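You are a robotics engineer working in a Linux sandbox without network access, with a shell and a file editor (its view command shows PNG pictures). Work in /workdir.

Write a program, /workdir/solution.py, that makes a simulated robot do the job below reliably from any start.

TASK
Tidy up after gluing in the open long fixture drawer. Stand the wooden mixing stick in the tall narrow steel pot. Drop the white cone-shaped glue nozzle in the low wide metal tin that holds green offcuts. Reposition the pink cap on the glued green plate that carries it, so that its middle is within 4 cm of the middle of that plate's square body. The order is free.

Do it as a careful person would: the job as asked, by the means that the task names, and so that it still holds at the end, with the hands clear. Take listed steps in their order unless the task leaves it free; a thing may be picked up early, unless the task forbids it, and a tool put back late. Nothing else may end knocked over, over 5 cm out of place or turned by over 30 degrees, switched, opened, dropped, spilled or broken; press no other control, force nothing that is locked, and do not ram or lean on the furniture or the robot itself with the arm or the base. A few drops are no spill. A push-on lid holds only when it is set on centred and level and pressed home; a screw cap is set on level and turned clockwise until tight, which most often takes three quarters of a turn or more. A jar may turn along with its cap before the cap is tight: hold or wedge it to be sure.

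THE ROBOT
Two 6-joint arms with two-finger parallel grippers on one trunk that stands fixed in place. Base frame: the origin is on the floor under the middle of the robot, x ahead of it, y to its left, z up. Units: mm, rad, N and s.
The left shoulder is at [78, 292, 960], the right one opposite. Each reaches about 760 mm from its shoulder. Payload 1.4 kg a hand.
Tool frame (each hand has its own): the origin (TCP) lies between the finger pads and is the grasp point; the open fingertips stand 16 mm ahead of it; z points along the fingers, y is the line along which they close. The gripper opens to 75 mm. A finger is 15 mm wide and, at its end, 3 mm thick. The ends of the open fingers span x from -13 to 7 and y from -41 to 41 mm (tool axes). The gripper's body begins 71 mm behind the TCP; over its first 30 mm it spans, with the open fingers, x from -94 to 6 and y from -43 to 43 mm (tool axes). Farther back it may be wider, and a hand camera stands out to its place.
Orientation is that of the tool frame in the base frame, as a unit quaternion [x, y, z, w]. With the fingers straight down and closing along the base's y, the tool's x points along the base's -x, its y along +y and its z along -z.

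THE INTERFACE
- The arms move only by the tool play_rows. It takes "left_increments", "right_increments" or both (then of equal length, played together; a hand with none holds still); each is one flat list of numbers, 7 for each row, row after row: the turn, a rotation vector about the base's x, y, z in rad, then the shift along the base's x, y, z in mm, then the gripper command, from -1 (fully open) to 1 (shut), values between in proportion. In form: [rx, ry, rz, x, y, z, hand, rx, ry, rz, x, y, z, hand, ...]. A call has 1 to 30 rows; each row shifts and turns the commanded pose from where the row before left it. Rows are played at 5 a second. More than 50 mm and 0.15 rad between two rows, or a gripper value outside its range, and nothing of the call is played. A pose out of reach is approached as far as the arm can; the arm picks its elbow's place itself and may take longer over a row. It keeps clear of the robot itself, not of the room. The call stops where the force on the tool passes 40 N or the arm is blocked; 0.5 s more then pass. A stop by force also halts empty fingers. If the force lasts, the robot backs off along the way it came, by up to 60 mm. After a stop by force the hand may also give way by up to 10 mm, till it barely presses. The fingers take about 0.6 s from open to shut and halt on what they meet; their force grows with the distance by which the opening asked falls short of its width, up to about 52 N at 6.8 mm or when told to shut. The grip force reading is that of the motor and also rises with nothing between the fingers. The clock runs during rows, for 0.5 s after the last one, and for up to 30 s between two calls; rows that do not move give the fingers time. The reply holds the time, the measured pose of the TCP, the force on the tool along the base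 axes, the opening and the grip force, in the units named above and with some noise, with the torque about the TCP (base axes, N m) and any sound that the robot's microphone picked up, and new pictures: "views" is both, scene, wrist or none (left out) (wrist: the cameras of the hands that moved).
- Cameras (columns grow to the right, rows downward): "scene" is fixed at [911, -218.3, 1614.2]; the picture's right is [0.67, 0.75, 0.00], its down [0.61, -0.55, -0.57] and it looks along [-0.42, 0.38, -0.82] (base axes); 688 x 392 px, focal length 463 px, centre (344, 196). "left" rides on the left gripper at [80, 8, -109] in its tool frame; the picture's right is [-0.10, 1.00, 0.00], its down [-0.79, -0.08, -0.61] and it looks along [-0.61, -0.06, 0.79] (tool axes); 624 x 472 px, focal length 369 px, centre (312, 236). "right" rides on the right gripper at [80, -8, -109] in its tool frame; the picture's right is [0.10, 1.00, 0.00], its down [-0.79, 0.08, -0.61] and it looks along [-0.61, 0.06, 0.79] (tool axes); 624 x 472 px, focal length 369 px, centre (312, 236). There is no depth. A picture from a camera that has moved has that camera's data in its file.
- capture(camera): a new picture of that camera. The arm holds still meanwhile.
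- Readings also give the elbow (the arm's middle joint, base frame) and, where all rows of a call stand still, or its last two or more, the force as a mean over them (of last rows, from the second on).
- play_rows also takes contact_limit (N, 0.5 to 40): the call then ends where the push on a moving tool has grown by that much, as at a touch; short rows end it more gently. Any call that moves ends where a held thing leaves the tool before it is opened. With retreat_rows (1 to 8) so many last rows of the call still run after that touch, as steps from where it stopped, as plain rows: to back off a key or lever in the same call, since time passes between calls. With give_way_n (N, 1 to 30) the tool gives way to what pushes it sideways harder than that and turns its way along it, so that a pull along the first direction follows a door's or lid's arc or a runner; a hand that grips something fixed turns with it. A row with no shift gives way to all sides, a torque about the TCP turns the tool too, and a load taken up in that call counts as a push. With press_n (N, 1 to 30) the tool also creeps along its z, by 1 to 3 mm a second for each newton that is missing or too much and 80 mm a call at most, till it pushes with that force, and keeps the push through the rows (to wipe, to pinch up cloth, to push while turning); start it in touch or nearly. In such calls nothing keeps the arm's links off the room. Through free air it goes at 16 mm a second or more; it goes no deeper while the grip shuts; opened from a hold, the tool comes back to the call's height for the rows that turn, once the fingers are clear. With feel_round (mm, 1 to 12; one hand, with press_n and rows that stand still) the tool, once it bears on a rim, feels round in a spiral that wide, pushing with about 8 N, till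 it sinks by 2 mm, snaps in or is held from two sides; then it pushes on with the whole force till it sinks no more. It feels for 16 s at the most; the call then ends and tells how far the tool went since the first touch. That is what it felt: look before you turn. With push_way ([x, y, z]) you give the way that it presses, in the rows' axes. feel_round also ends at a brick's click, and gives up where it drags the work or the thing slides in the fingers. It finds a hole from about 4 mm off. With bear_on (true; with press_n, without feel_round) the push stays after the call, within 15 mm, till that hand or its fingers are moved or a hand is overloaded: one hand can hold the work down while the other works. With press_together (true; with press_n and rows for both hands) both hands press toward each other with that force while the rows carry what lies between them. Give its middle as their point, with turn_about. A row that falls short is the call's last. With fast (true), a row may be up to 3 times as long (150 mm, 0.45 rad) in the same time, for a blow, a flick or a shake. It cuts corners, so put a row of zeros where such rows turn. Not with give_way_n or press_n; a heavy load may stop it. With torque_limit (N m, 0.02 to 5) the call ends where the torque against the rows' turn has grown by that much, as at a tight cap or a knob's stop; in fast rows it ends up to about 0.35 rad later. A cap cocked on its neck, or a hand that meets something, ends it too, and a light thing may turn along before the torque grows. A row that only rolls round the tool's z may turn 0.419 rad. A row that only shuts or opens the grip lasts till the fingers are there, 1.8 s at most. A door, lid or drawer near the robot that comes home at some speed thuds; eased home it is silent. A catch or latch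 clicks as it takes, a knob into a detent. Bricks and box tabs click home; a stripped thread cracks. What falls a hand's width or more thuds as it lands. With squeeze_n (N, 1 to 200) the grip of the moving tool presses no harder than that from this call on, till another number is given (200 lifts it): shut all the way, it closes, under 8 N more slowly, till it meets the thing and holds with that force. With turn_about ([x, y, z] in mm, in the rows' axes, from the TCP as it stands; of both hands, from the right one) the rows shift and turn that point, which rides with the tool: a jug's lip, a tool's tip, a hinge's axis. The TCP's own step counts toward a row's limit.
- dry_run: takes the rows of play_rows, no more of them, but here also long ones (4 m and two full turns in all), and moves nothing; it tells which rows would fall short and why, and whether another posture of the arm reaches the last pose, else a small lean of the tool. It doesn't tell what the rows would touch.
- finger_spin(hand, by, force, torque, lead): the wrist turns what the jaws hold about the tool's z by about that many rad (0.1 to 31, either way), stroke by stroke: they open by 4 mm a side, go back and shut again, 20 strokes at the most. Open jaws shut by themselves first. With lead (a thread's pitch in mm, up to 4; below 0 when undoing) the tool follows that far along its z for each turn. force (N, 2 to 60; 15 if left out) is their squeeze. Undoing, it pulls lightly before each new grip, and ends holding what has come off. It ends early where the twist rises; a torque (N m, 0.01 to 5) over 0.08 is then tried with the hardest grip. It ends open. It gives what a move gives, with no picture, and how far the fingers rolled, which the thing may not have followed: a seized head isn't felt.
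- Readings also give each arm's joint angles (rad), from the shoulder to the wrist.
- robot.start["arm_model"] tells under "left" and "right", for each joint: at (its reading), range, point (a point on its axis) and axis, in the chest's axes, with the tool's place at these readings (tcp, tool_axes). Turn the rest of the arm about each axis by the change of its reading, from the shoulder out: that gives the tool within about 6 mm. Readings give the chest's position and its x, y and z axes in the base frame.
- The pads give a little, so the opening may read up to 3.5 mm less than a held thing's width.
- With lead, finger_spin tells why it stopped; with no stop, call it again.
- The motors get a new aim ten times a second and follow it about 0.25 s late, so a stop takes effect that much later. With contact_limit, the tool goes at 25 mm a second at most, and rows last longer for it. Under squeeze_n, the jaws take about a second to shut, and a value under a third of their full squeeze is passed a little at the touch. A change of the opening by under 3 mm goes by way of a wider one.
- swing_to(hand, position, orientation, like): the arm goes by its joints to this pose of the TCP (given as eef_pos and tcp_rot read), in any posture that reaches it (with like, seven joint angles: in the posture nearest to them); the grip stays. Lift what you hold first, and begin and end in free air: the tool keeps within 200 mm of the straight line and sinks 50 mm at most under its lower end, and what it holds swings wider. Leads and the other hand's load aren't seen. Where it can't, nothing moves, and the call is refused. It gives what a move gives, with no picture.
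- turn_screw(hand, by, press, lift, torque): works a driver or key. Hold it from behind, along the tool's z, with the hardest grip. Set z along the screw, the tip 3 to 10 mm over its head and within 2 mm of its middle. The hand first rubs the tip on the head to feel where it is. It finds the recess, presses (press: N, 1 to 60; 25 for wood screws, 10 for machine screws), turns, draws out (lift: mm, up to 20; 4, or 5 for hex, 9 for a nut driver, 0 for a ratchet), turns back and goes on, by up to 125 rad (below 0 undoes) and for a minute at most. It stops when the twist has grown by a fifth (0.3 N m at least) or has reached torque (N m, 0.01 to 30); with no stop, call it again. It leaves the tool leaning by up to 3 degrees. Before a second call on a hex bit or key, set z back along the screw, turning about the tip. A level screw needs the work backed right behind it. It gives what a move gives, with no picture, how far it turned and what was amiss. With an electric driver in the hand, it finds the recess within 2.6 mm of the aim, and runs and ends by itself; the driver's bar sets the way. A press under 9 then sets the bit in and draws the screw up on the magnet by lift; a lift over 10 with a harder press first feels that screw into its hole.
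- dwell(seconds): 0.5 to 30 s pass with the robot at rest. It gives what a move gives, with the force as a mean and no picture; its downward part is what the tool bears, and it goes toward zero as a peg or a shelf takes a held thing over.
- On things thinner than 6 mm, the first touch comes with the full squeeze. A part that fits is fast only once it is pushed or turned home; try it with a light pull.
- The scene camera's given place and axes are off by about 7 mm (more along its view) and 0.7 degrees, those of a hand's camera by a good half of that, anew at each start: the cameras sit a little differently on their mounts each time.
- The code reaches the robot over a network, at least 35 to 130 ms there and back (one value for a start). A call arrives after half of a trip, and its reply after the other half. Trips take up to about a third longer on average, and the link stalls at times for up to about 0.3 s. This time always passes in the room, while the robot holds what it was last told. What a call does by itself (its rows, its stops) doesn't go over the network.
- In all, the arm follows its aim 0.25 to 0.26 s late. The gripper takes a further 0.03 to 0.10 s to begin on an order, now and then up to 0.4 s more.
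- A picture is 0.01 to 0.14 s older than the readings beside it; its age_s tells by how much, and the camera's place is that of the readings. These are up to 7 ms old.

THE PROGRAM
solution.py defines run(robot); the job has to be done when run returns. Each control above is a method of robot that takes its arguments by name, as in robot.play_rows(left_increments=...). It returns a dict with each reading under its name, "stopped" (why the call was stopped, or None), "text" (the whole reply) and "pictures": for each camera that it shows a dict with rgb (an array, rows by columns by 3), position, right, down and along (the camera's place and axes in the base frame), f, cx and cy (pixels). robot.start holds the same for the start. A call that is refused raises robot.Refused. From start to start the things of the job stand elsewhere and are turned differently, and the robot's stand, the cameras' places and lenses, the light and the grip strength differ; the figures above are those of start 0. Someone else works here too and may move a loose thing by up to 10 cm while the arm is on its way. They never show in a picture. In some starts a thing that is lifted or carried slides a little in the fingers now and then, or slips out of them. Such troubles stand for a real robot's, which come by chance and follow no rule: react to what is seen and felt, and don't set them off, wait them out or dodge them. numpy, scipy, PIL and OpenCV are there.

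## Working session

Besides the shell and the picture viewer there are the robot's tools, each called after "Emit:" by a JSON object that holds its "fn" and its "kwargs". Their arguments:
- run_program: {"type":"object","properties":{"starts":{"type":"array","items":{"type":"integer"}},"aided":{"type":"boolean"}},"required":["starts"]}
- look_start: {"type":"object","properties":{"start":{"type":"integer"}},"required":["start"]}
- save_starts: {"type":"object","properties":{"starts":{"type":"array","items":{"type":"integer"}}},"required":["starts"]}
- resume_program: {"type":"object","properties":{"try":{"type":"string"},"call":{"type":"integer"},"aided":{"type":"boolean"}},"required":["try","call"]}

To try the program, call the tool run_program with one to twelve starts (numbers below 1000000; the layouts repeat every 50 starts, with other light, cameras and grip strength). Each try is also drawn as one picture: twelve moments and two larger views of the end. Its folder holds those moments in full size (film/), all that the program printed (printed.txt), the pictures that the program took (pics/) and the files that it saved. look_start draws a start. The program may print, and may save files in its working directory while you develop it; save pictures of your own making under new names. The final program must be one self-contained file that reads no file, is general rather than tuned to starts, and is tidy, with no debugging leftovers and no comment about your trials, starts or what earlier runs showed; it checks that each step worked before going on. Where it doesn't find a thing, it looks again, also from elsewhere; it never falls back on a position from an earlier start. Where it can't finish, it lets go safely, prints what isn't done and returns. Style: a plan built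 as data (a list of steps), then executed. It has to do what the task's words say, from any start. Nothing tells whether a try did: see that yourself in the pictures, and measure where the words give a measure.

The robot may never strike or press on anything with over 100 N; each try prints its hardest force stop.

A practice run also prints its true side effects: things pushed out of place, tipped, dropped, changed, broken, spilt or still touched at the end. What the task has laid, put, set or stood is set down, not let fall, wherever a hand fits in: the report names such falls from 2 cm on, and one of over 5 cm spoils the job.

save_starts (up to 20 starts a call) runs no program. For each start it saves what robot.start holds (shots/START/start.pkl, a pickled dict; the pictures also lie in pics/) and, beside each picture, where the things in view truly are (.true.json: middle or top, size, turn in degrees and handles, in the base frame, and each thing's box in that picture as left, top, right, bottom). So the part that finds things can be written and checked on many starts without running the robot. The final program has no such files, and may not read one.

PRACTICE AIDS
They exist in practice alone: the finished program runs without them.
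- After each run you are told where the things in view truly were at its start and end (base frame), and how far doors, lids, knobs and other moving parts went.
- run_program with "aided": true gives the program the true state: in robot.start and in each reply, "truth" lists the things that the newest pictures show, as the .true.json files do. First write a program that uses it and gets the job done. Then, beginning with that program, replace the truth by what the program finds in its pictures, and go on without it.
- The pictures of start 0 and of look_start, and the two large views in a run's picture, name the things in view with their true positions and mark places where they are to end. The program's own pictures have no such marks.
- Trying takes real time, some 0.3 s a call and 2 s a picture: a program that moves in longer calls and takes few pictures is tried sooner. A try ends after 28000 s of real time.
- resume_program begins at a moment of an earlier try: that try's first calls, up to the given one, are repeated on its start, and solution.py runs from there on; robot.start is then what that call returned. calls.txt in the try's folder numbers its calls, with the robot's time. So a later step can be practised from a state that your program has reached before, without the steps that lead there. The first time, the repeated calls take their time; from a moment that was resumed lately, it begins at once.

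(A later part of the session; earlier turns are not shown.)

```bash
cd /workdir; cat src/c_arm.py src/d_things.py
```

```text
# ---------------------------------------------------------------- the arm

OPEN = 75.0
PAD = np.array([-2.0, 0.0, 8.0])
TIP_CORNERS = np.array([(7.0, 0, 16), (-10, 0, 16)])
NO_LOAD = np.zeros((0, 4))
TIP_BALLS = np.array([(3.0, 2, 12, 4), (-7, 2, 12, 4)])
FINGER_BALLS = np.array([(x, side, z, r) for z, side, r, xs in [(0, 3.5, 3.5, (3, -6, -16)), (-15, 5.5, 5.5, (1, -12, -26)),
                                                              (-30, 8, 8, (-1, -20, -38)), (-50, 12, 12, (-5, -30, -55, -78))]
                         for x in xs], float)
PALM_BALLS = np.array([(x, y, -86, 17) for x in (-10, -44, -78) for y in (-28, 0, 28)]
                      + [(-44, 0, z, 32) for z in (-115, -145, -175)]
                      + [(x, 5, -121, 8) for x in (0, 20, 40, 60)] + [(87, 8, -118, 19)], float)
LINK_RADII = np.array([50.0, 40, 40, 45, 38, 42])
FINGER_OUTLINE = np.array([[(-9, -0.4, 11), (-35, 0.8, -21)], [(5, 4.3, 12), (6, 6.8, -4)], [(6, 8.7, -12), (6, 17.7, -34)]])
FRICTION = np.radians([0.18, 0.8, 0.26, 0.27, 0.34, 0.28])   # how far each moving joint trails its aim
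MOST_OFFSET = np.array([14, 14, 14, 0.04, 0.04, 0.04])

# What the readings are off by: the joints, the arm's foot, the camera on its mount, and the rest at this posture.
JOINTS, FOOT, MOUNT, REST = slice(0, 6), slice(6, 9), slice(9, 15), slice(15, 21)
LASTING = np.arange(21) < REST.start
USUAL_ERRORS = np.r_[np.radians([1, 0.7, 0.7, 3, 2, 1.5]), 14, 14, 4, [0.007] * 3, 2.5, 2.5, 5, [0.004] * 3, [1.5] * 3]


def both_fingers(points, opening):
    """Points of one finger, given from its inner face, on both fingers."""
    one = np.array(points, float)
    one[:, 1] += opening / 2
    other = one.copy()
    other[:, 1] *= -1
    return np.r_[one, other]


def read_pose(reply, side):
    return np.array(reply[side + "_eef_pos"], float), Rotation.from_quat(reply[side + "_tcp_rot"]).as_matrix()


class Kinematics:
    """The chain of one arm in the base frame: a swivel, three pitch joints, a wrist yaw and a roll."""

    def __init__(self, start, side):
        model = start["arm_model"][side]
        points, axes, at = np.array(model["point"]) + start["chest position"], np.array(model["axis"]), model["at"]
        self.range = np.array(model["range"])[[0, 1, 3, 4, 5, 6]]
        self.foot = np.r_[points[0, :2], points[1, 2]]
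        self.shoulder = length(points[1] - self.foot)
        forearm = points[4] - points[3]
        self.upper, self.fore = length(points[3] - points[1]), length(forearm)
        self.bend = at[1] + at[3] - np.arctan2(length(forearm[:2]), forearm[2])
        self.wrist = abs((points[5] - points[4]) @ np.cross(axes[4], axes[5]))
        centre = points[5] + axes[5] * ((points[4] - points[5]) @ axes[5])
        self.tool = np.array(model["tool_axes"]) @ (np.array(model["tcp"]) + start["chest position"] - centre)

    def chain(self, joints):
        """The tool's place and axes, and the middles of the balls that cover the links."""
        q = np.moveaxis(np.asarray(joints, float), -1, 0)[..., None]
        out = heading(-q[0, ..., 0])

        def way(pitch):
            return np.sin(pitch) * out + np.cos(pitch) * UP

        elbow = self.foot + self.shoulder * out + self.upper * way(q[1])
        wrist = elbow + self.fore * way(q[1] + q[2] - self.bend)
        down, ahead = way(q[1] + q[2] + q[3]), way(q[1] + q[2] + q[3] - np.pi / 2)
        centre = wrist + self.wrist * down
        z = np.sin(q[4]) * down - np.cos(q[4]) * np.cross(UP, out)
        x = -np.cos(q[5]) * ahead + np.sin(q[5]) * np.cross(z, ahead)
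        axes = np.stack([x, np.cross(z, x), z], -1)
        links = np.stack([elbow, (2 * elbow + wrist) / 3, (elbow + 2 * wrist) / 3, wrist, centre, centre + 62 * ahead], -2)
        return centre + axes @ self.tool, axes, links

    def solve(self, place, axes):
        """The joints for a pose of the tool, and by how many mm the arm could stretch farther."""
        centre = place - axes @ self.tool - self.foot
        bearing = np.arctan2(centre[..., 1], centre[..., 0])
        out, z = heading(bearing), axes[..., 2]
        tilt = np.arctan2(dot(z, out), -z[..., 2])
        yaw = np.pi / 2 + np.arcsin(np.clip(dot(z, np.cross(UP, out)), -1, 1))
        far = length(centre[..., :2]) - self.shoulder - self.wrist * np.sin(tilt)
        high = centre[..., 2] + self.wrist * np.cos(tilt)
        span = np.hypot(far, high)
        fold = np.arccos(np.clip((span ** 2 - self.upper ** 2 - self.fore ** 2) / (2 * self.upper * self.fore), -1, 1))
        lift = np.arctan2(far, high) - np.arctan2(self.fore * np.sin(fold), self.upper + self.fore * np.cos(fold))
        ahead = out * np.cos(tilt)[..., None] + UP * np.sin(tilt)[..., None]
        roll = np.arctan2(-dot(axes[..., 1], ahead), -dot(axes[..., 0], ahead))
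        joints = vec(-bearing, lift, fold + self.bend, np.pi - tilt - lift - fold - self.bend, yaw, roll)
        return joints, self.upper + self.fore - span


class Arm:
    """One arm in the drawer's frame. It learns from its camera where it truly is, and moves against its friction."""

    def __init__(self, robot, side, origin, axes, reply):
        self.robot, self.side, self.origin, self.axes = robot, side, origin, axes
        self.kinematics = Kinematics(robot.start, side)
        self.errors, self.spread = np.zeros(21), np.diag(USUAL_ERRORS ** 2)
        self.grip, self.fits, self.sightings = OPEN, 0, []
        self.read(reply)
        self.take_up_from_here()
        place, axes = read_pose(robot.start, side)
        lens = View(robot.start["pictures"][side])
        self.lens_place, self.lens_axes = (lens.place - place) @ axes, axes.T @ lens.axes

    def read(self, reply):
        self.reading = read_pose(reply, self.side)
        self.joints = self.kinematics.solve(*self.reading)[0]
        self.opening = reply[self.side + "_width"]

    def take_up_from_here(self):
        self.aim, self.wanted = self.reading, self.joints
        self.senses, self.offset = np.zeros(6), np.array([0, 0, 2.0, 0, 0, 0])

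    # Where it is.

    def pose(self, joints=None, errors=None):
        """The true place and axes of the tool at these joint readings."""
        errors = self.errors if errors is None else errors
        place, axes, _ = self.kinematics.chain((self.joints if joints is None else joints) + errors[..., JOINTS])
        rest = errors[..., REST]
        return (place - self.origin) @ self.axes + errors[..., FOOT] + rest[..., 3:], turn(rest[..., :3]) @ self.axes.T @ axes

    def solve(self, place, axes):
        """The joint readings for a true pose, and the room (as mm) that is left to the reach and the joints' ends."""
        rest = self.errors[REST]
        joints, spare = self.kinematics.solve((place - self.errors[FOOT] - rest[3:]) @ self.axes.T + self.origin,
                                              self.axes @ turn(-rest[:3]) @ axes)
        joints = joints - self.errors[JOINTS]
        low, high = self.kinematics.range.T
        return joints, np.minimum(spare - 6, 150 * np.minimum(joints - low, high - joints).min(-1) - 3)

    def balls(self, joints, opening, load=NO_LOAD):
        """Balls that cover the load (given in the tool's frame), the fingers but for their tips, the hand and the links."""
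        place, axes = self.pose(joints)
        local = np.r_[load, both_fingers(FINGER_BALLS, opening), PALM_BALLS]
        hand = place[..., None, :] + local[:, :3] @ np.swapaxes(axes, -1, -2)
        links = self.kinematics.chain(joints + self.errors[JOINTS])[2]
        middles = np.concatenate([hand, (links - self.origin) @ self.axes + self.errors[FOOT]], -2)
        return middles, np.r_[local[:, 3], LINK_RADII]

    def camera(self, joints, errors):
        place, axes = self.pose(joints, errors)
        mount = errors[..., MOUNT]
        return (place + apply(axes, self.lens_place + mount[..., 3:] @ self.lens_axes.T),
                axes @ self.lens_axes @ turn(mount[..., :3]))

    def learn(self, view, field, edges, parts, strict):
        """Corrects the named parts of the errors by where these edges lie in the picture; returns the fit's support."""
        steps = np.zeros(21)
        steps[parts] = 1e-4
        places, axes = self.camera(view.joints, self.errors + np.diag(steps))
        slope = np.c_[turn_between(view.axes, axes) @ view.axes, (places - view.place) @ view.axes].T / 1e-4
        spread = slope @ self.spread @ slope.T + np.diag([1e-3] * 3 + [0.3] * 3) ** 2
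        fit = fit_camera(view, field, edges, spread, strict)
        if not fit:
            return 0
        gain = self.spread @ slope.T @ np.linalg.inv(spread)
        self.errors = self.errors + gain @ fit[0]
        self.spread = self.spread - gain @ (spread - fit[1]) @ gain.T
        view.place, view.axes = self.camera(view.joints, self.errors)
        return fit[2]

    def learn_from_plates(self, view):
        self.errors, self.spread = self.errors * LASTING, self.spread * np.outer(LASTING, LASTING) + np.diag(USUAL_ERRORS * ~LASTING) ** 2
        view.place, view.axes = self.camera(view.joints, self.errors)
        view.support = self.learn(view, view.green, plate_edges(view), slice(None), True)
        return view.support

    def reconsider(self):
        """Works the errors out afresh, beginning with the newest view, and keeps that if the views fit it clearly better."""
        errors, spread, views = self.errors, self.spread, self.sightings
        places, axes, supports = zip(*((view.place, view.axes, view.support) for view in views))
        self.errors, self.spread = np.zeros(21), np.diag(USUAL_ERRORS ** 2)
        self.errors[MOUNT] = errors[MOUNT]
        if self.learn_from_plates(views[-1]) > 1.1 * supports[-1] + 8 and sum(map(self.learn_from_plates, views)) > sum(supports) + 25:
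            self.fits = sum(view.support > 0 for view in views)
            return
        self.errors, self.spread = errors, spread
        for view, *state in zip(views, places, axes, supports):
            view.place, view.axes, view.support = state

    def see(self, picture, empty):
        """The view of the hand's camera, after learning from the fingers' and the plates' outlines in it."""
        view = View(picture, *self.camera(self.joints, self.errors))
        view.joints = self.joints
        view.clear[int(0.74 * len(view.clear)):] = 0
        if empty and self.opening > OPEN - 3:
            place, axes = self.pose()
            points = np.linspace(FINGER_OUTLINE[:, 0], FINGER_OUTLINE[:, 1], 8, axis=1).reshape(-1, 3)
            along = both_fingers(np.repeat(unit(np.diff(FINGER_OUTLINE, axis=1)[:, 0]), 8, 0), 0)
            out = both_fingers(np.repeat([(0, -1, 0), (0, 1, 0), (0, 1, 0)], 8, 0), 0)
            edges = place + both_fingers(points, self.opening) @ axes.T, along @ axes.T, out @ axes.T
            self.learn(view, -1.5 * view.light, edges, MOUNT, False)
        place, axes = self.pose()
        border = int(np.clip(5 * np.sqrt(self.spread[MOUNT, MOUNT][3, 3]), 4, 14))
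        for piece in ([(6, 0, 16), (5, 4, 16), (6, 9, -12), (6, 0, -50), (-9, 0, 14), (-60, 0, -50)],
                      [(6, 9, -12), (6, 28, -55), (6, 0, -55)]):
            for finger in np.split(both_fingers(piece, self.opening), 2):
                view.hide(place + finger @ axes.T, border)
        hide_overhead(view)
        self.fits += self.learn_from_plates(view) > 0
        self.sightings = sorted(self.sightings, key=lambda earlier: earlier.support)[-4:] + [view]
        self.reconsider()
        return view

    # How it moves.

    def play(self, aims, **options):
        """Plays a row for each of these poses in the base frame, or more where the step is too long for one."""
        rows = []
        for place, axes in aims:
            twist, shift = turn_between(self.aim[1], axes), place - self.aim[0]
            parts = int(max(length(twist) / 0.14, length(shift) / 45)) + 1
            rows += [[*twist / parts, *shift / parts, 1 - 2 * self.grip / OPEN]] * parts
            self.aim = place, axes
        for first in range(0, len(rows), 30):
            reply = self.robot.play_rows(**{self.side + "_increments": np.ravel(rows[first:first + 30]).tolist()}, **options)
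            self.read(reply)
            if reply["stopped"] or "out of reach" in reply["text"]:
                self.take_up_from_here()
                raise Trouble(reply["stopped"] or "a pose is out of reach")
        return reply

    def follow(self, corners, pace):
        """Goes straight by the joints through these readings, by at most pace mm a row, and learns from where it ends."""
        aims = []
        for corner in corners:
            places, axes, _ = self.kinematics.chain(np.linspace(self.wanted, corner, 9))
            far = max(length(np.diff(places, axis=0)).max(), 270 * length(turn_between(axes[:-1], axes[1:])).max())
            self.senses = np.where(abs(corner - self.wanted) > 0.001, np.sign(corner - self.wanted), self.senses)
            aims += list(np.linspace(self.wanted, corner, int(8 * far / pace) + 2)[1:] + FRICTION * self.senses)
            self.wanted = corner
        places, axes, _ = self.kinematics.chain(aims + aims[-1:])
        self.play(zip(places + self.offset[:3], turn(self.offset[3:]) @ axes))
        place, axes, _ = self.kinematics.chain(self.wanted)
        behind = np.r_[place - self.reading[0], turn_between(self.reading[1], axes)]
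        self.offset = np.clip(self.offset + 0.5 * behind, -MOST_OFFSET, MOST_OFFSET)

    @property
    def miss(self):
        return length(self.pose(self.wanted)[0] - self.pose()[0])

    def settle(self, within, tries=3):
        """Works off what friction has left between the readings and where they are wanted."""
        for _ in range(tries):
            if self.miss > within:
                behind = self.wanted - self.joints
                self.senses = np.where(abs(behind) > 0.003, np.sign(behind), self.senses)
                self.follow([self.wanted], 20)
        if self.miss > 9:
            raise Trouble("something holds the arm up")

    def line(self, place, axes, pace):
        """Takes the tool straight to a pose nearby."""
        start, begun = self.pose(self.wanted)
        shares = np.linspace(0, 1, int(length(place - start) / pace) + 2)[1:, None]
        joints, room = self.solve(start + shares * (place - start), turn(shares * turn_between(begun, axes)) @ begun)
        if room.min() < -4:
            raise Trouble("a straight move leaves the arm's reach")
        self.follow(joints, 1.5 * pace)

    def hold_still(self, rows, **options):
        return self.play([self.aim] * rows, **options)

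    def set_grip(self, opening, rows, **options):
        self.grip = opening
        self.hold_still(rows, **options)


# ---------------------------------------------------------------- the things

def mean_seen(values, seen):
    return (values * seen).sum(-1) / (seen.sum(-1) + 1e-3)


class Thing:
    """A round thing of the job. Its pose is its middle and its axis; on the ground it has a spot (x, y, heading)."""
    name, step, headings, caution, slack = "", 5.0, [0.0], 0.15, 1.2
    sure, faint = 0.35, 0.2   # the matches that are enough anywhere, and where the thing is expected

    def __init__(self):
        self.middle = self.axis = self.hunch = None
        self.stowed, self.vague, self.views = False, 0.0, []

    def place_at(self, middle, axis, vague=0.0):
        self.middle, self.axis, self.vague, self.hunch = middle, axis, vague, middle

    def lying(self, spots):
        raise NotImplementedError

    def distance(self, points):
        raise NotImplementedError

    def evidence(self, view, middle, axis, blur):
        """How well each pose matches the picture (0 to 1), and which share of it the camera sees."""
        raise NotImplementedError

    def share_seen(self, view):
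        return self.match([view], self.middle[None], self.axis[None])[1][0]

    def match(self, views, middle, axis, blur=0.0):
        """The match over all views, the nearer ones counting more, and the largest share seen."""
        total, weights, most = np.zeros((3, len(middle)))
        for view in views:
            shown = np.flatnonzero((abs(view.pixel(middle) - view.centre) < view.centre + 30).all(-1))
            for part in np.array_split(shown, len(shown) // 4000 + 1) if len(shown) else []:
                good, seen = self.evidence(view, middle[part], axis[part], blur)
                weight = seen * np.minimum(1.2 * view.focal / length(middle[part] - view.place), 1.5)
                total[part] += good * weight
                weights[part] += weight
                most[part] = np.maximum(most[part], seen)
        return total / (weights + self.caution) * ramp(most, 0.1, 0.7), most

    def best_of(self, views, trials, steps, pose, least_blur, doubt=lambda trials: 0):
        """Climbs from the best of these trials, each marked down by its doubt. Returns the match and the pose."""
        chance, steps = np.random.default_rng(0), np.array(steps, float)
        for keep, brood in ((300, 6), (60, 15), (20, 30), (8, 50), (4, 80), (2, 120), (1, 1)):
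            blur = max(0.7 * steps.max(), least_blur)
            scores = self.match(views, *pose(trials), blur)[0] - doubt(trials)
            trials = trials[np.argsort(-scores)[:5000]]
            if keep > 20:
                trials = trials[np.sort(np.unique(np.round(trials / steps / 3), axis=0, return_index=True)[1])]
            trials, steps = trials[:keep], steps * 0.65
            if keep > 1:
                trials = np.r_[trials, chance.normal(np.repeat(trials, brood, 0), steps)]
        middle, axis = pose(trials)
        return scores.max(), middle[0], axis[0]

    def search(self, views):
        """The best match on the ground anywhere in the drawer."""
        spots = combinations(np.arange(RAIL_X + 4, 100, self.step), np.arange(-225, 525, self.step), self.headings)
        return self.best_of(views, spots[self.may_lie_at(spots)], [self.step, self.step, 0.03 * self.step], self.lying, self.slack + 0.8)

    def search_nearby(self, views):
        """The best match on the ground close to where it was."""
        steps = np.array([2.5, 2.5, 0.06])
        spots = combinations(range(-3, 4), range(-3, 4), range(-2, 3)) * steps
        return self.best_of(views, spots + [*self.middle[:2], np.arctan2(*self.axis[1::-1])], steps, self.lying, self.slack)

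    def may_lie_at(self, spots):
        return np.ones(len(spots), bool)


class Rod(Thing):
    """A long thing; profile gives its radius along its axis."""
    profile, rest, slope = np.zeros((2, 2)), 0.0, 0.0

    @property
    def half(self):
        return self.profile[-1, 0]

    def lying(self, spots):
        return (vec(spots[:, 0], spots[:, 1], ground_at(spots) + self.rest),
                heading(spots[:, 2]) * np.cos(self.slope) - UP * np.sin(self.slope))

    def distance(self, points):
        along = np.clip((points - self.middle) @ self.axis, -self.half, self.half)
        return length(points - self.middle - along[..., None] * self.axis) - np.interp(along, *self.profile.T)

    def balls(self, middle, axis):
        along = np.linspace(2 - self.half, self.half - 2, 8)
        return np.c_[middle + along[:, None] * axis, np.interp(along, *self.profile.T)]

    def probes(self, view, middle, axis, blur, stations):
        """Pixels on the axis at the stations, pairs just inside and outside the sides and the two ends,
        and which of these pairs are in sight."""
        spine = middle[:, None] + stations[:, None] * axis[:, None]
        pixels, far = view.pixel(spine), length(spine - view.place)
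        ends = view.pixel(middle[:, None] + np.array([[-self.half], [self.half]]) * axis[:, None])
        along, scale = unit(ends[:, 1:] - ends[:, :1]), view.focal / far
        across, radius = along[..., ::-1] * [1, -1], np.interp(stations, *self.profile.T) * scale
        gap = np.maximum(blur * scale, 1.3)
        inner, outer = np.maximum(radius - gap, 0)[..., None] * across, (radius + gap)[..., None] * across
        end_on = abs(dot(unit(middle - view.place), axis))[:, None]
        bulge = self.profile[[0, -1], 1] * scale[:, [0, -1]] * end_on
        outward, gap = along * [[-1], [1]], 1.5 * gap[:, [0, -1], None]
        ends = ends + bulge[..., None] * outward
        inside = np.concatenate([pixels - inner, pixels + inner, ends - gap * outward], 1)
        outside = np.concatenate([pixels - outer, pixels + outer, ends + gap * outward], 1)
        seen = view.seen(inside, np.c_[far, far, far[:, [0, -1]]]) * view.sample(view.clear, outside)
        return pixels, inside, outside, seen * (1 - ramp(end_on, 0.75, 0.95))


class Stick(Rod):
    name, headings, slack = "mixing stick", np.radians(np.arange(0, 180, 6)), 1.6
    profile, rest = np.array([(-75, 4.3), (75, 4.3)]), 5.5

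    def evidence(self, view, middle, axis, blur):
        stations = np.linspace(-68, 68, 6 if blur > 2.5 else 12)
        _, inside, outside, seen = self.probes(view, middle, axis, blur, stations)
        seen[:, -2:] *= len(stations) / 4
        contrast = view.sample(view.wood, inside) - view.sample(view.wood, outside)
        return mean_seen(contrast, seen), seen.sum(-1) / (2.5 * len(stations))


class Nozzle(Rod):
    name, headings, caution, sure, faint = "glue nozzle", np.radians(np.arange(0, 360, 10)), 1.2, 0.26, 0.07
    profile, rest, slope = np.array([(-42.5, 10.5), (-30.5, 10.5), (-30, 8.5), (42.5, 1.7)]), 6.8, 0.12

    def evidence(self, view, middle, axis, blur):
        body = [-35, -20, -2, 16, 34] if blur > 2.5 else [-39, -33, -26, -17, -8, 1, 10, 19, 28, 37]
        stations = np.array([-64, -53, *body, 53, 64.0])
        spine, inside, outside, seen = self.probes(view, middle, axis, blur, stations)
        contrast = view.sample(view.light, inside) - view.sample(view.light, outside)
        edge = np.maximum(ramp(contrast, 0.03, 0.3), 0.6 * ramp(-contrast, 0.05, 0.3))
        sides, sides_seen = (part[:, :-2].reshape(len(middle), 2, -1) for part in (edge, seen))
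        goes_on = (sides * sides_seen)[..., [[0, 1], [-1, -2]]].min(-1).mean(-1)
        outline = np.sort(mean_seen(sides[..., 2:-2], sides_seen[..., 2:-2]) - 0.7 * goes_on) @ [0.75, 0.25]
        outline = outline.clip(0) * (1 - 0.25 * ((1 - edge) * seen)[:, -2:].sum(-1))
        spine, shown, body = spine[:, 2:-2], sides_seen[..., 2:-2].min(1), np.array(body)
        white = mean_seen(view.sample(view.white, spine), shown * np.where(body < -10, 1, 0.3))
        cone, bend = shown[:, body > -30], np.diff(view.sample(view.light, spine[:, body > -30]), 2)
        uneven = mean_seen(abs(bend), cone[:, 2:] * cone[:, 1:-1] * cone[:, :-2])
        return (outline * white * (1 - 0.8 * ramp(uneven, 0.04, 0.2 + 0.05 * blur))) ** 2, shown.mean(-1)

    def may_lie_at(self, spots):
        return spots[:, 0] > RAIL_X + 10


class Round(Thing):
    """A squat thing that stands upright."""
    radius = height = 0.0

    @property
    def top(self):
        return self.middle[2] + self.height / 2

    def lying(self, spots):
        return vec(spots[:, 0], spots[:, 1], ground_at(spots) + self.height / 2), np.tile(UP, (len(spots), 1))

    def distance(self, points):
        beside, above = length((points - self.middle)[..., :2]) - self.radius, points[..., 2] - self.top
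        return np.hypot(np.maximum(beside, 0), np.maximum(above, 0)) + np.minimum(np.maximum(beside, above), 0)

    @staticmethod
    def ring(axis, count):
        first = unit(np.cross(axis, [0.6, 0.8, 0.01]))[:, None]
        angles = np.linspace(0, 2 * np.pi, count, endpoint=False)[:, None]
        return first * np.cos(angles) + np.cross(axis[:, None], first) * np.sin(angles)


class Cap(Round):
    name, radius, height, step = "pink cap", 35.5, 26.0, 8.0

    def balls(self, middle, axis):
        return np.c_[middle + (self.radius - 12) * self.ring(axis[None], 8)[0], np.full(8, 14.0)]

    def evidence(self, view, middle, axis, blur):
        out, ray = self.ring(axis, 32), unit(middle - view.place)[:, None]
        side = np.sign(dot(out, ray) * -dot(axis[:, None], ray))[..., None]
        gap = np.maximum(blur, 1.5 * length(middle - view.place) / view.focal)[:, None, None]
        edge = middle[:, None] + (11.2 * side - 2.3) * axis[:, None] + (34.1 - 1.7 * side) * out
        inside, outside = edge - gap * out, edge + gap * out
        seen = view.seen(view.pixel(inside), length(inside - view.place) - 5) * view.at(view.clear, outside)
        return mean_seen(view.at(view.pink, inside) - view.at(view.pink, outside), seen), seen.mean(-1)


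class Vessel(Round):
    """An open metal vessel, known by its bright rim over a plain grey wall."""
    step, slack = 2.5, 0.0

    def may_lie_at(self, spots):
        return spots[:, 0] < -100 - self.radius

    def distance(self, points):
        return np.hypot(length((points - self.middle)[..., :2]) - self.radius + 1, np.maximum(points[..., 2] - self.top, 0)) - 1

    def evidence(self, view, middle, axis, blur):
        out = self.ring(axis, 20 if blur > 1.5 else 48)
        rim = middle[:, None] + UP * self.height / 2 + (self.radius - 1) * out
        on = view.pixel(rim)
        across = unit(view.pixel(rim + np.cross(UP, out)) - on)[..., ::-1] * [1, -1]
        gap = np.maximum(2.5 * view.focal / length(rim - view.place), 2.0)[..., None] * across
        seen = view.sample(view.clear, on + gap) * view.sample(view.clear, on - gap)
        bright = view.sample(view.light, on)
        one, other = bright - view.sample(view.light, on + gap), bright - view.sample(view.light, on - gap)
        edge = np.maximum(ramp(np.minimum(one, other), 0, 0.15), 0.6 * ramp(abs(one - other), 0.08, 0.35))
        upper, lower = view.pixel(rim - 10 * UP), view.pixel(rim - 22 * UP)
        plain = 1 - ramp(abs(view.sample(view.light, upper) - view.sample(view.light, lower)), 0.15, 0.5)
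        plain *= 1 - ramp(view.sample(view.tint, upper), 0.17, 0.3)
        return mean_seen(edge, seen) * mean_seen(plain, seen * view.sample(view.clear, lower)) ** 2, seen.mean(-1)


class Pot(Vessel):
    name, radius, height, sure, faint = "steel pot", 28.0, 75.0, 0.3, 0.18


class Tin(Vessel):
    name, radius, height, sure, faint = "scrap tin", 45.0, 50.0, 0.25, 0.15

    def evidence(self, view, middle, axis, blur):
        good, seen = super().evidence(view, middle, axis, blur)
        inside = view.pixel(middle[:, None] + 4 * UP + 18 * self.ring(axis, 14))
        no_offcuts = view.sample(view.clear, inside).mean(-1) * (1 - view.sample(view.near_green, inside).max(-1))
        return good * (1 - 0.7 * no_offcuts), seen
```

```bash
cd /workdir; cat src/e_bench.py
```

```text
# ---------------------------------------------------------------- the work place

TRUNK = np.array([[(-200, -380, 0), (120, 380, 1020)]], float)
PARKING = np.array([230.0, -330.0, 1026.0])
SURVEY = np.array([(-130, -90, 790), (-130, 160, 790), (-150, 20, 780), (-140, 300, 790), (-20, 0, 800), (-200, -120, 770)], float)


class Bench:
    """The drawer with what is known to lie in it, and the left arm that looks and travels there."""

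    def __init__(self, robot):
        self.robot, self.chance = robot, np.random.default_rng(0)
        self.things = self.pot, self.tin, self.cap, self.stick, self.nozzle = Pot(), Tin(), Cap(), Stick(), Nozzle()
        self.arm = self.scene_camera = None
        self.other_hand = read_pose(robot.start, "right")[0]
        self.held = self.hold = self.way_out = None
        self.views = []

    def has_room(self):
        return self.other_hand[1] < PARKING[1] + 130

    def make_room(self):
        """Parks the right hand beside the work."""
        if not self.has_room():
            reply = self.robot.play_rows(right_increments=[0, 0, 0, *(PARKING - self.other_hand) / 12, -1] * 12)
            self.other_hand = read_pose(reply, "right")[0]

    def find_drawer(self):
        """Fixes the drawer's frame and the scene camera in it; between tries the left hand gets out of the picture."""
        for attempt in range(3):
            aside = [0, 0, 0, -3, 15, 5, -1] * 5 * bool(attempt)
            reply = self.robot.play_rows(left_increments=aside + [0, 0, 0, 0, 0, 0, -1], views="scene")
            found = find_drawer(reply["pictures"]["scene"])
            if found:
                self.arm, self.scene_camera = Arm(self.robot, "left", *found[:2], reply), found[2:]
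                self.views = [self.scene_view(reply)]
                for thing in self.things:
                    self.find(thing, self.views)
                return
        raise Trouble("the drawer with its green plates is not to be seen")

    # Room to move.

    def distance(self, points, without=()):
        in_base = points @ self.arm.axes.T + self.arm.origin
        found = [box_distance(points, FURNITURE), box_distance(in_base, TRUNK), length(in_base - self.other_hand - 120 * UP) - 170]
        return np.min(found + [thing.distance(points) - thing.vague for thing in self.things
                               if thing.middle is not None and thing is not self.held and thing not in without], 0)

    def gaps(self, joints, opening, load=NO_LOAD, without=()):
        middles, radii = self.arm.balls(joints, opening, load)
        return (self.distance(middles, without) - radii).min(-1)

    def free_gaps(self, joints):
        """The gaps of the arm as it is now, with its fingertips and its load."""
        tips = both_fingers(TIP_BALLS, self.arm.opening)
        return self.gaps(joints, self.arm.opening, np.r_[tips, self.held.balls(*self.hold)] if self.held else tips)

    @property
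    def margin(self):
        return 18.0 if self.arm.fits >= 2 else 40.0

    def travel(self, goal):
        """Goes to these joint readings by the shortest of many routes that keeps the margin, and settles there."""
        arm, count = self.arm, 900
        ends = np.array([arm.wanted, goal])
        boldness = np.linspace(0, 1, count)[:, None, None] ** 0.6
        shares = np.sort(self.chance.uniform(-0.3, 1.3, (count, 2, 1)).clip(0, 1), 1)
        places, axes = arm.pose(ends[0] + shares * (ends[1] - ends[0]))
        places = places + boldness * self.chance.normal([-25, 0, 70], [45, 45, 40], (count, 2, 3))
        vias, room = arm.solve(places, turn(boldness * self.chance.normal(0, 0.2, (count, 2, 3))) @ axes)
        routes = np.concatenate([np.repeat(ends[None, :1], count, 0), vias, np.repeat(ends[None, 1:], count, 0)], 1)
        routes = routes[room.min(1) >= min(arm.solve(*arm.pose(ends))[1].min() - 3, 5)]
        effort = length(np.diff(arm.pose(routes)[0], axis=1)).sum(1) + 60 * length(np.diff(routes, axis=1)).sum(1)
        routes, end_gaps, best = routes[np.argsort(effort)], self.free_gaps(ends), (-np.inf, None)
        for batch in np.array_split(routes, len(routes) // 30 + 1) if len(routes) else []:
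            joints = np.moveaxis(np.linspace(batch[:, :-1], batch[:, 1:], 14), 0, 2).reshape(len(batch), -1, 6)
            from_ends = length(arm.pose(joints)[0][:, :, None] - arm.pose(ends)[0])
            spare = (self.free_gaps(joints) - np.minimum((end_gaps - 2 + 0.1 * from_ends).min(-1), self.margin)).min(1)
            first = np.minimum(spare, 0).argmax()
            best = max(best, (spare[first], batch[first]), key=lambda pair: pair[0])
            if best[0] >= 0:
                break
        if best[0] < -7:
            raise Trouble("there is no clear way for the arm")
        arm.follow(best[1][1:], 18 if self.held else 28)
        arm.settle(3)

    def back_out(self):
        """Leaves a tight place by the way it came."""
        if self.way_out:
            way_out, self.way_out = self.way_out, None
            self.arm.line(*way_out, 10)

    def withdraw(self):
        self.look_at(SURVEY[2], least_gap=75)

    def is_clear(self):
        return not self.held and self.free_gaps(self.arm.joints) > 40

    # Looking.

    def scene_view(self, reply):
        view = View(reply["pictures"]["scene"], *self.scene_camera)
        hide_overhead(view)
        view.hide_balls(*self.arm.balls(self.arm.joints, self.arm.opening))
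        return view

    def look(self):
        """Takes a picture with the hand's camera and one with the scene camera."""
        reply = self.arm.hold_still(1, views="both")
        self.views = [self.arm.see(reply["pictures"][self.arm.side], empty=not self.held), self.scene_view(reply)]
        if self.held:
            self.measure_hold()
            load = self.held.balls(self.held.middle, self.held.axis)
            for view in self.views:
                view.hide_balls(load[:, :3], load[:, 3] + 4)

    def look_at(self, target, earlier=(), least_gap=0):
        """Looks at a place from close above it, with the plates' edges in the picture, and unlike the earlier views."""
        arm, count = self.arm, 12000
        axes = frames(self.chance.normal(-UP, [0.45, 0.45, 0], (count, 3)), heading(self.chance.uniform(0, 7, count)))
        sight = apply(axes @ arm.lens_axes, unit(self.chance.uniform([-0.25, -0.35, 1], [0.25, -0.12, 1], (count, 3))))
        far = self.chance.uniform(190, 360, count)
        eyes = target - sight * far[:, None]
        joints, room = arm.solve(eyes - axes @ arm.lens_place, axes)
        keep = (room > 15) & (sight[:, 2] < -0.6)
        axes, sight, far, eyes, joints = axes[keep], sight[keep], far[keep], eyes[keep], joints[keep]
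        points, along, _ = plate_edges(self.views[0])
        local = (points - eyes[:, None]) @ (axes @ arm.lens_axes)
        right, down = abs(local[..., 0]) / local[..., 2].clip(1), local[..., 1] / local[..., 2].clip(1)
        shown = (down > -0.58) & (right < 0.75) & ((down < -0.1) | ((right < 0.2) & (down < 0.25)))
        shown = shown * ramp(unit(eyes[:, None] - points)[..., 2], 0.35, 0.6)
        cost = far / 150 + 2.5 * sight[:, 2] + 0.25 * length(joints - arm.wanted)
        worth, enough = (1.5, 20) if arm.fits >= 2 else (6, 55)
        cost -= worth * np.sqrt(np.minimum(shown @ abs(along[:, :2]) / enough, 1).prod(-1))
        cost += 3 * (self.distance(np.linspace(eyes, target + 50 * unit(eyes - target), 8)).min(0) < 10)
        for view in earlier:
            cost += 1.2 * (1 - ramp(length(eyes - view.place), 0, 130))
            cost += 1.0 * (1 - ramp(length(turn_between(view.axes, axes @ arm.lens_axes)), 0, 1.1))
        cost += 100 * (self.free_gaps(joints) < max(self.margin + 8, least_gap))
        if not len(cost) or cost.min() > 50:
            raise Trouble("there is no room to look from")
        self.travel(joints[cost.argmin()])
        self.look()

    def shade(self, views):
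        for view in views:
            view.shade([vessel for vessel in (self.pot, self.tin) if vessel.middle is not None])

    def find(self, thing, views):
        """Searches the whole drawer for a thing; tells whether it was found."""
        match, middle, axis = thing.search(views)
        thing.hunch = middle if match > 0.5 * thing.faint else None
        if match >= thing.sure:
            thing.place_at(middle, axis)
            thing.views = views
        return match >= thing.sure

    def loose_things(self):
        return [thing for thing in self.things if thing is not self.held and not thing.stowed]

    def missing(self):
        """Follows the things in the newest pictures, and returns those that are no longer in their places."""
        gone = []
        self.shade(self.views)
        for thing in self.loose_things():
            if thing.middle is None:
                continue
            seen = [thing.share_seen(view) for view in self.views]
            match, middle, axis = thing.search_nearby(self.views)
            if match < thing.faint and max(seen) > 0.7:
                gone.append(thing)
            elif match >= thing.sure and seen[0] > 0.5:
                thing.place_at(middle, axis)
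        return gone

    def survey(self, sought=None):
        """Looks over the drawer, and in between at the likeliest places, until the hand's camera has seen
        these things, or else all."""
        targets, views = itertools.cycle(SURVEY), []
        first, sought = int(bool(sought)), sought or self.loose_things()
        for count in range(first, 18):
            hunches = [thing.hunch for thing in sought if thing.hunch is not None]
            follow = hunches and count % 3 and self.arm.fits >= 2
            self.look_at(hunches[count % len(hunches)] if follow else next(targets), views)
            views = self.views[:1] + views[:3]
            sound = [view for view in views if view.support or self.arm.fits >= 4]
            for thing in list(sought) if self.arm.fits >= 3 else []:
                self.shade(sound + self.views[1:])
                if self.find(thing, sound + self.views[1:]) and sum(map(thing.share_seen, sound)) > 1.1:
                    sought.remove(thing)
            if not sought:
                return
        raise Trouble("not found: " + ", ".join(thing.name for thing in sought))

    def measure_hold(self):
        """Finds how the held thing has slid and swung between the pads."""
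        place, axes = self.arm.pose()
        middle, axis = self.hold

        def held(trials):
            swing = turn(vec(0, trials[:, 2], 0))
            return apply(swing, middle - PAD) + PAD + vec(trials[:, 0], 0, trials[:, 1]), apply(swing, axis)

        def in_drawer(trials):
            middles, ways = held(trials)
            return place + middles @ axes.T, ways @ axes.T

        steps = np.array([3, 3, 0.05])
        trials = combinations(range(-7, 8), range(-7, 8), range(-12, 13)) * steps
        match, found, way = self.held.best_of(self.views, trials, steps, in_drawer, self.held.slack,
                                              lambda trials: np.interp(length(trials / steps), [0, 1, 20], [0, 0.1, 0.25]))
        if match >= self.held.faint:
            self.hold = (found - place) @ axes, way @ axes
        self.held.place_at(place + axes @ self.hold[0], axes @ self.hold[1])
```

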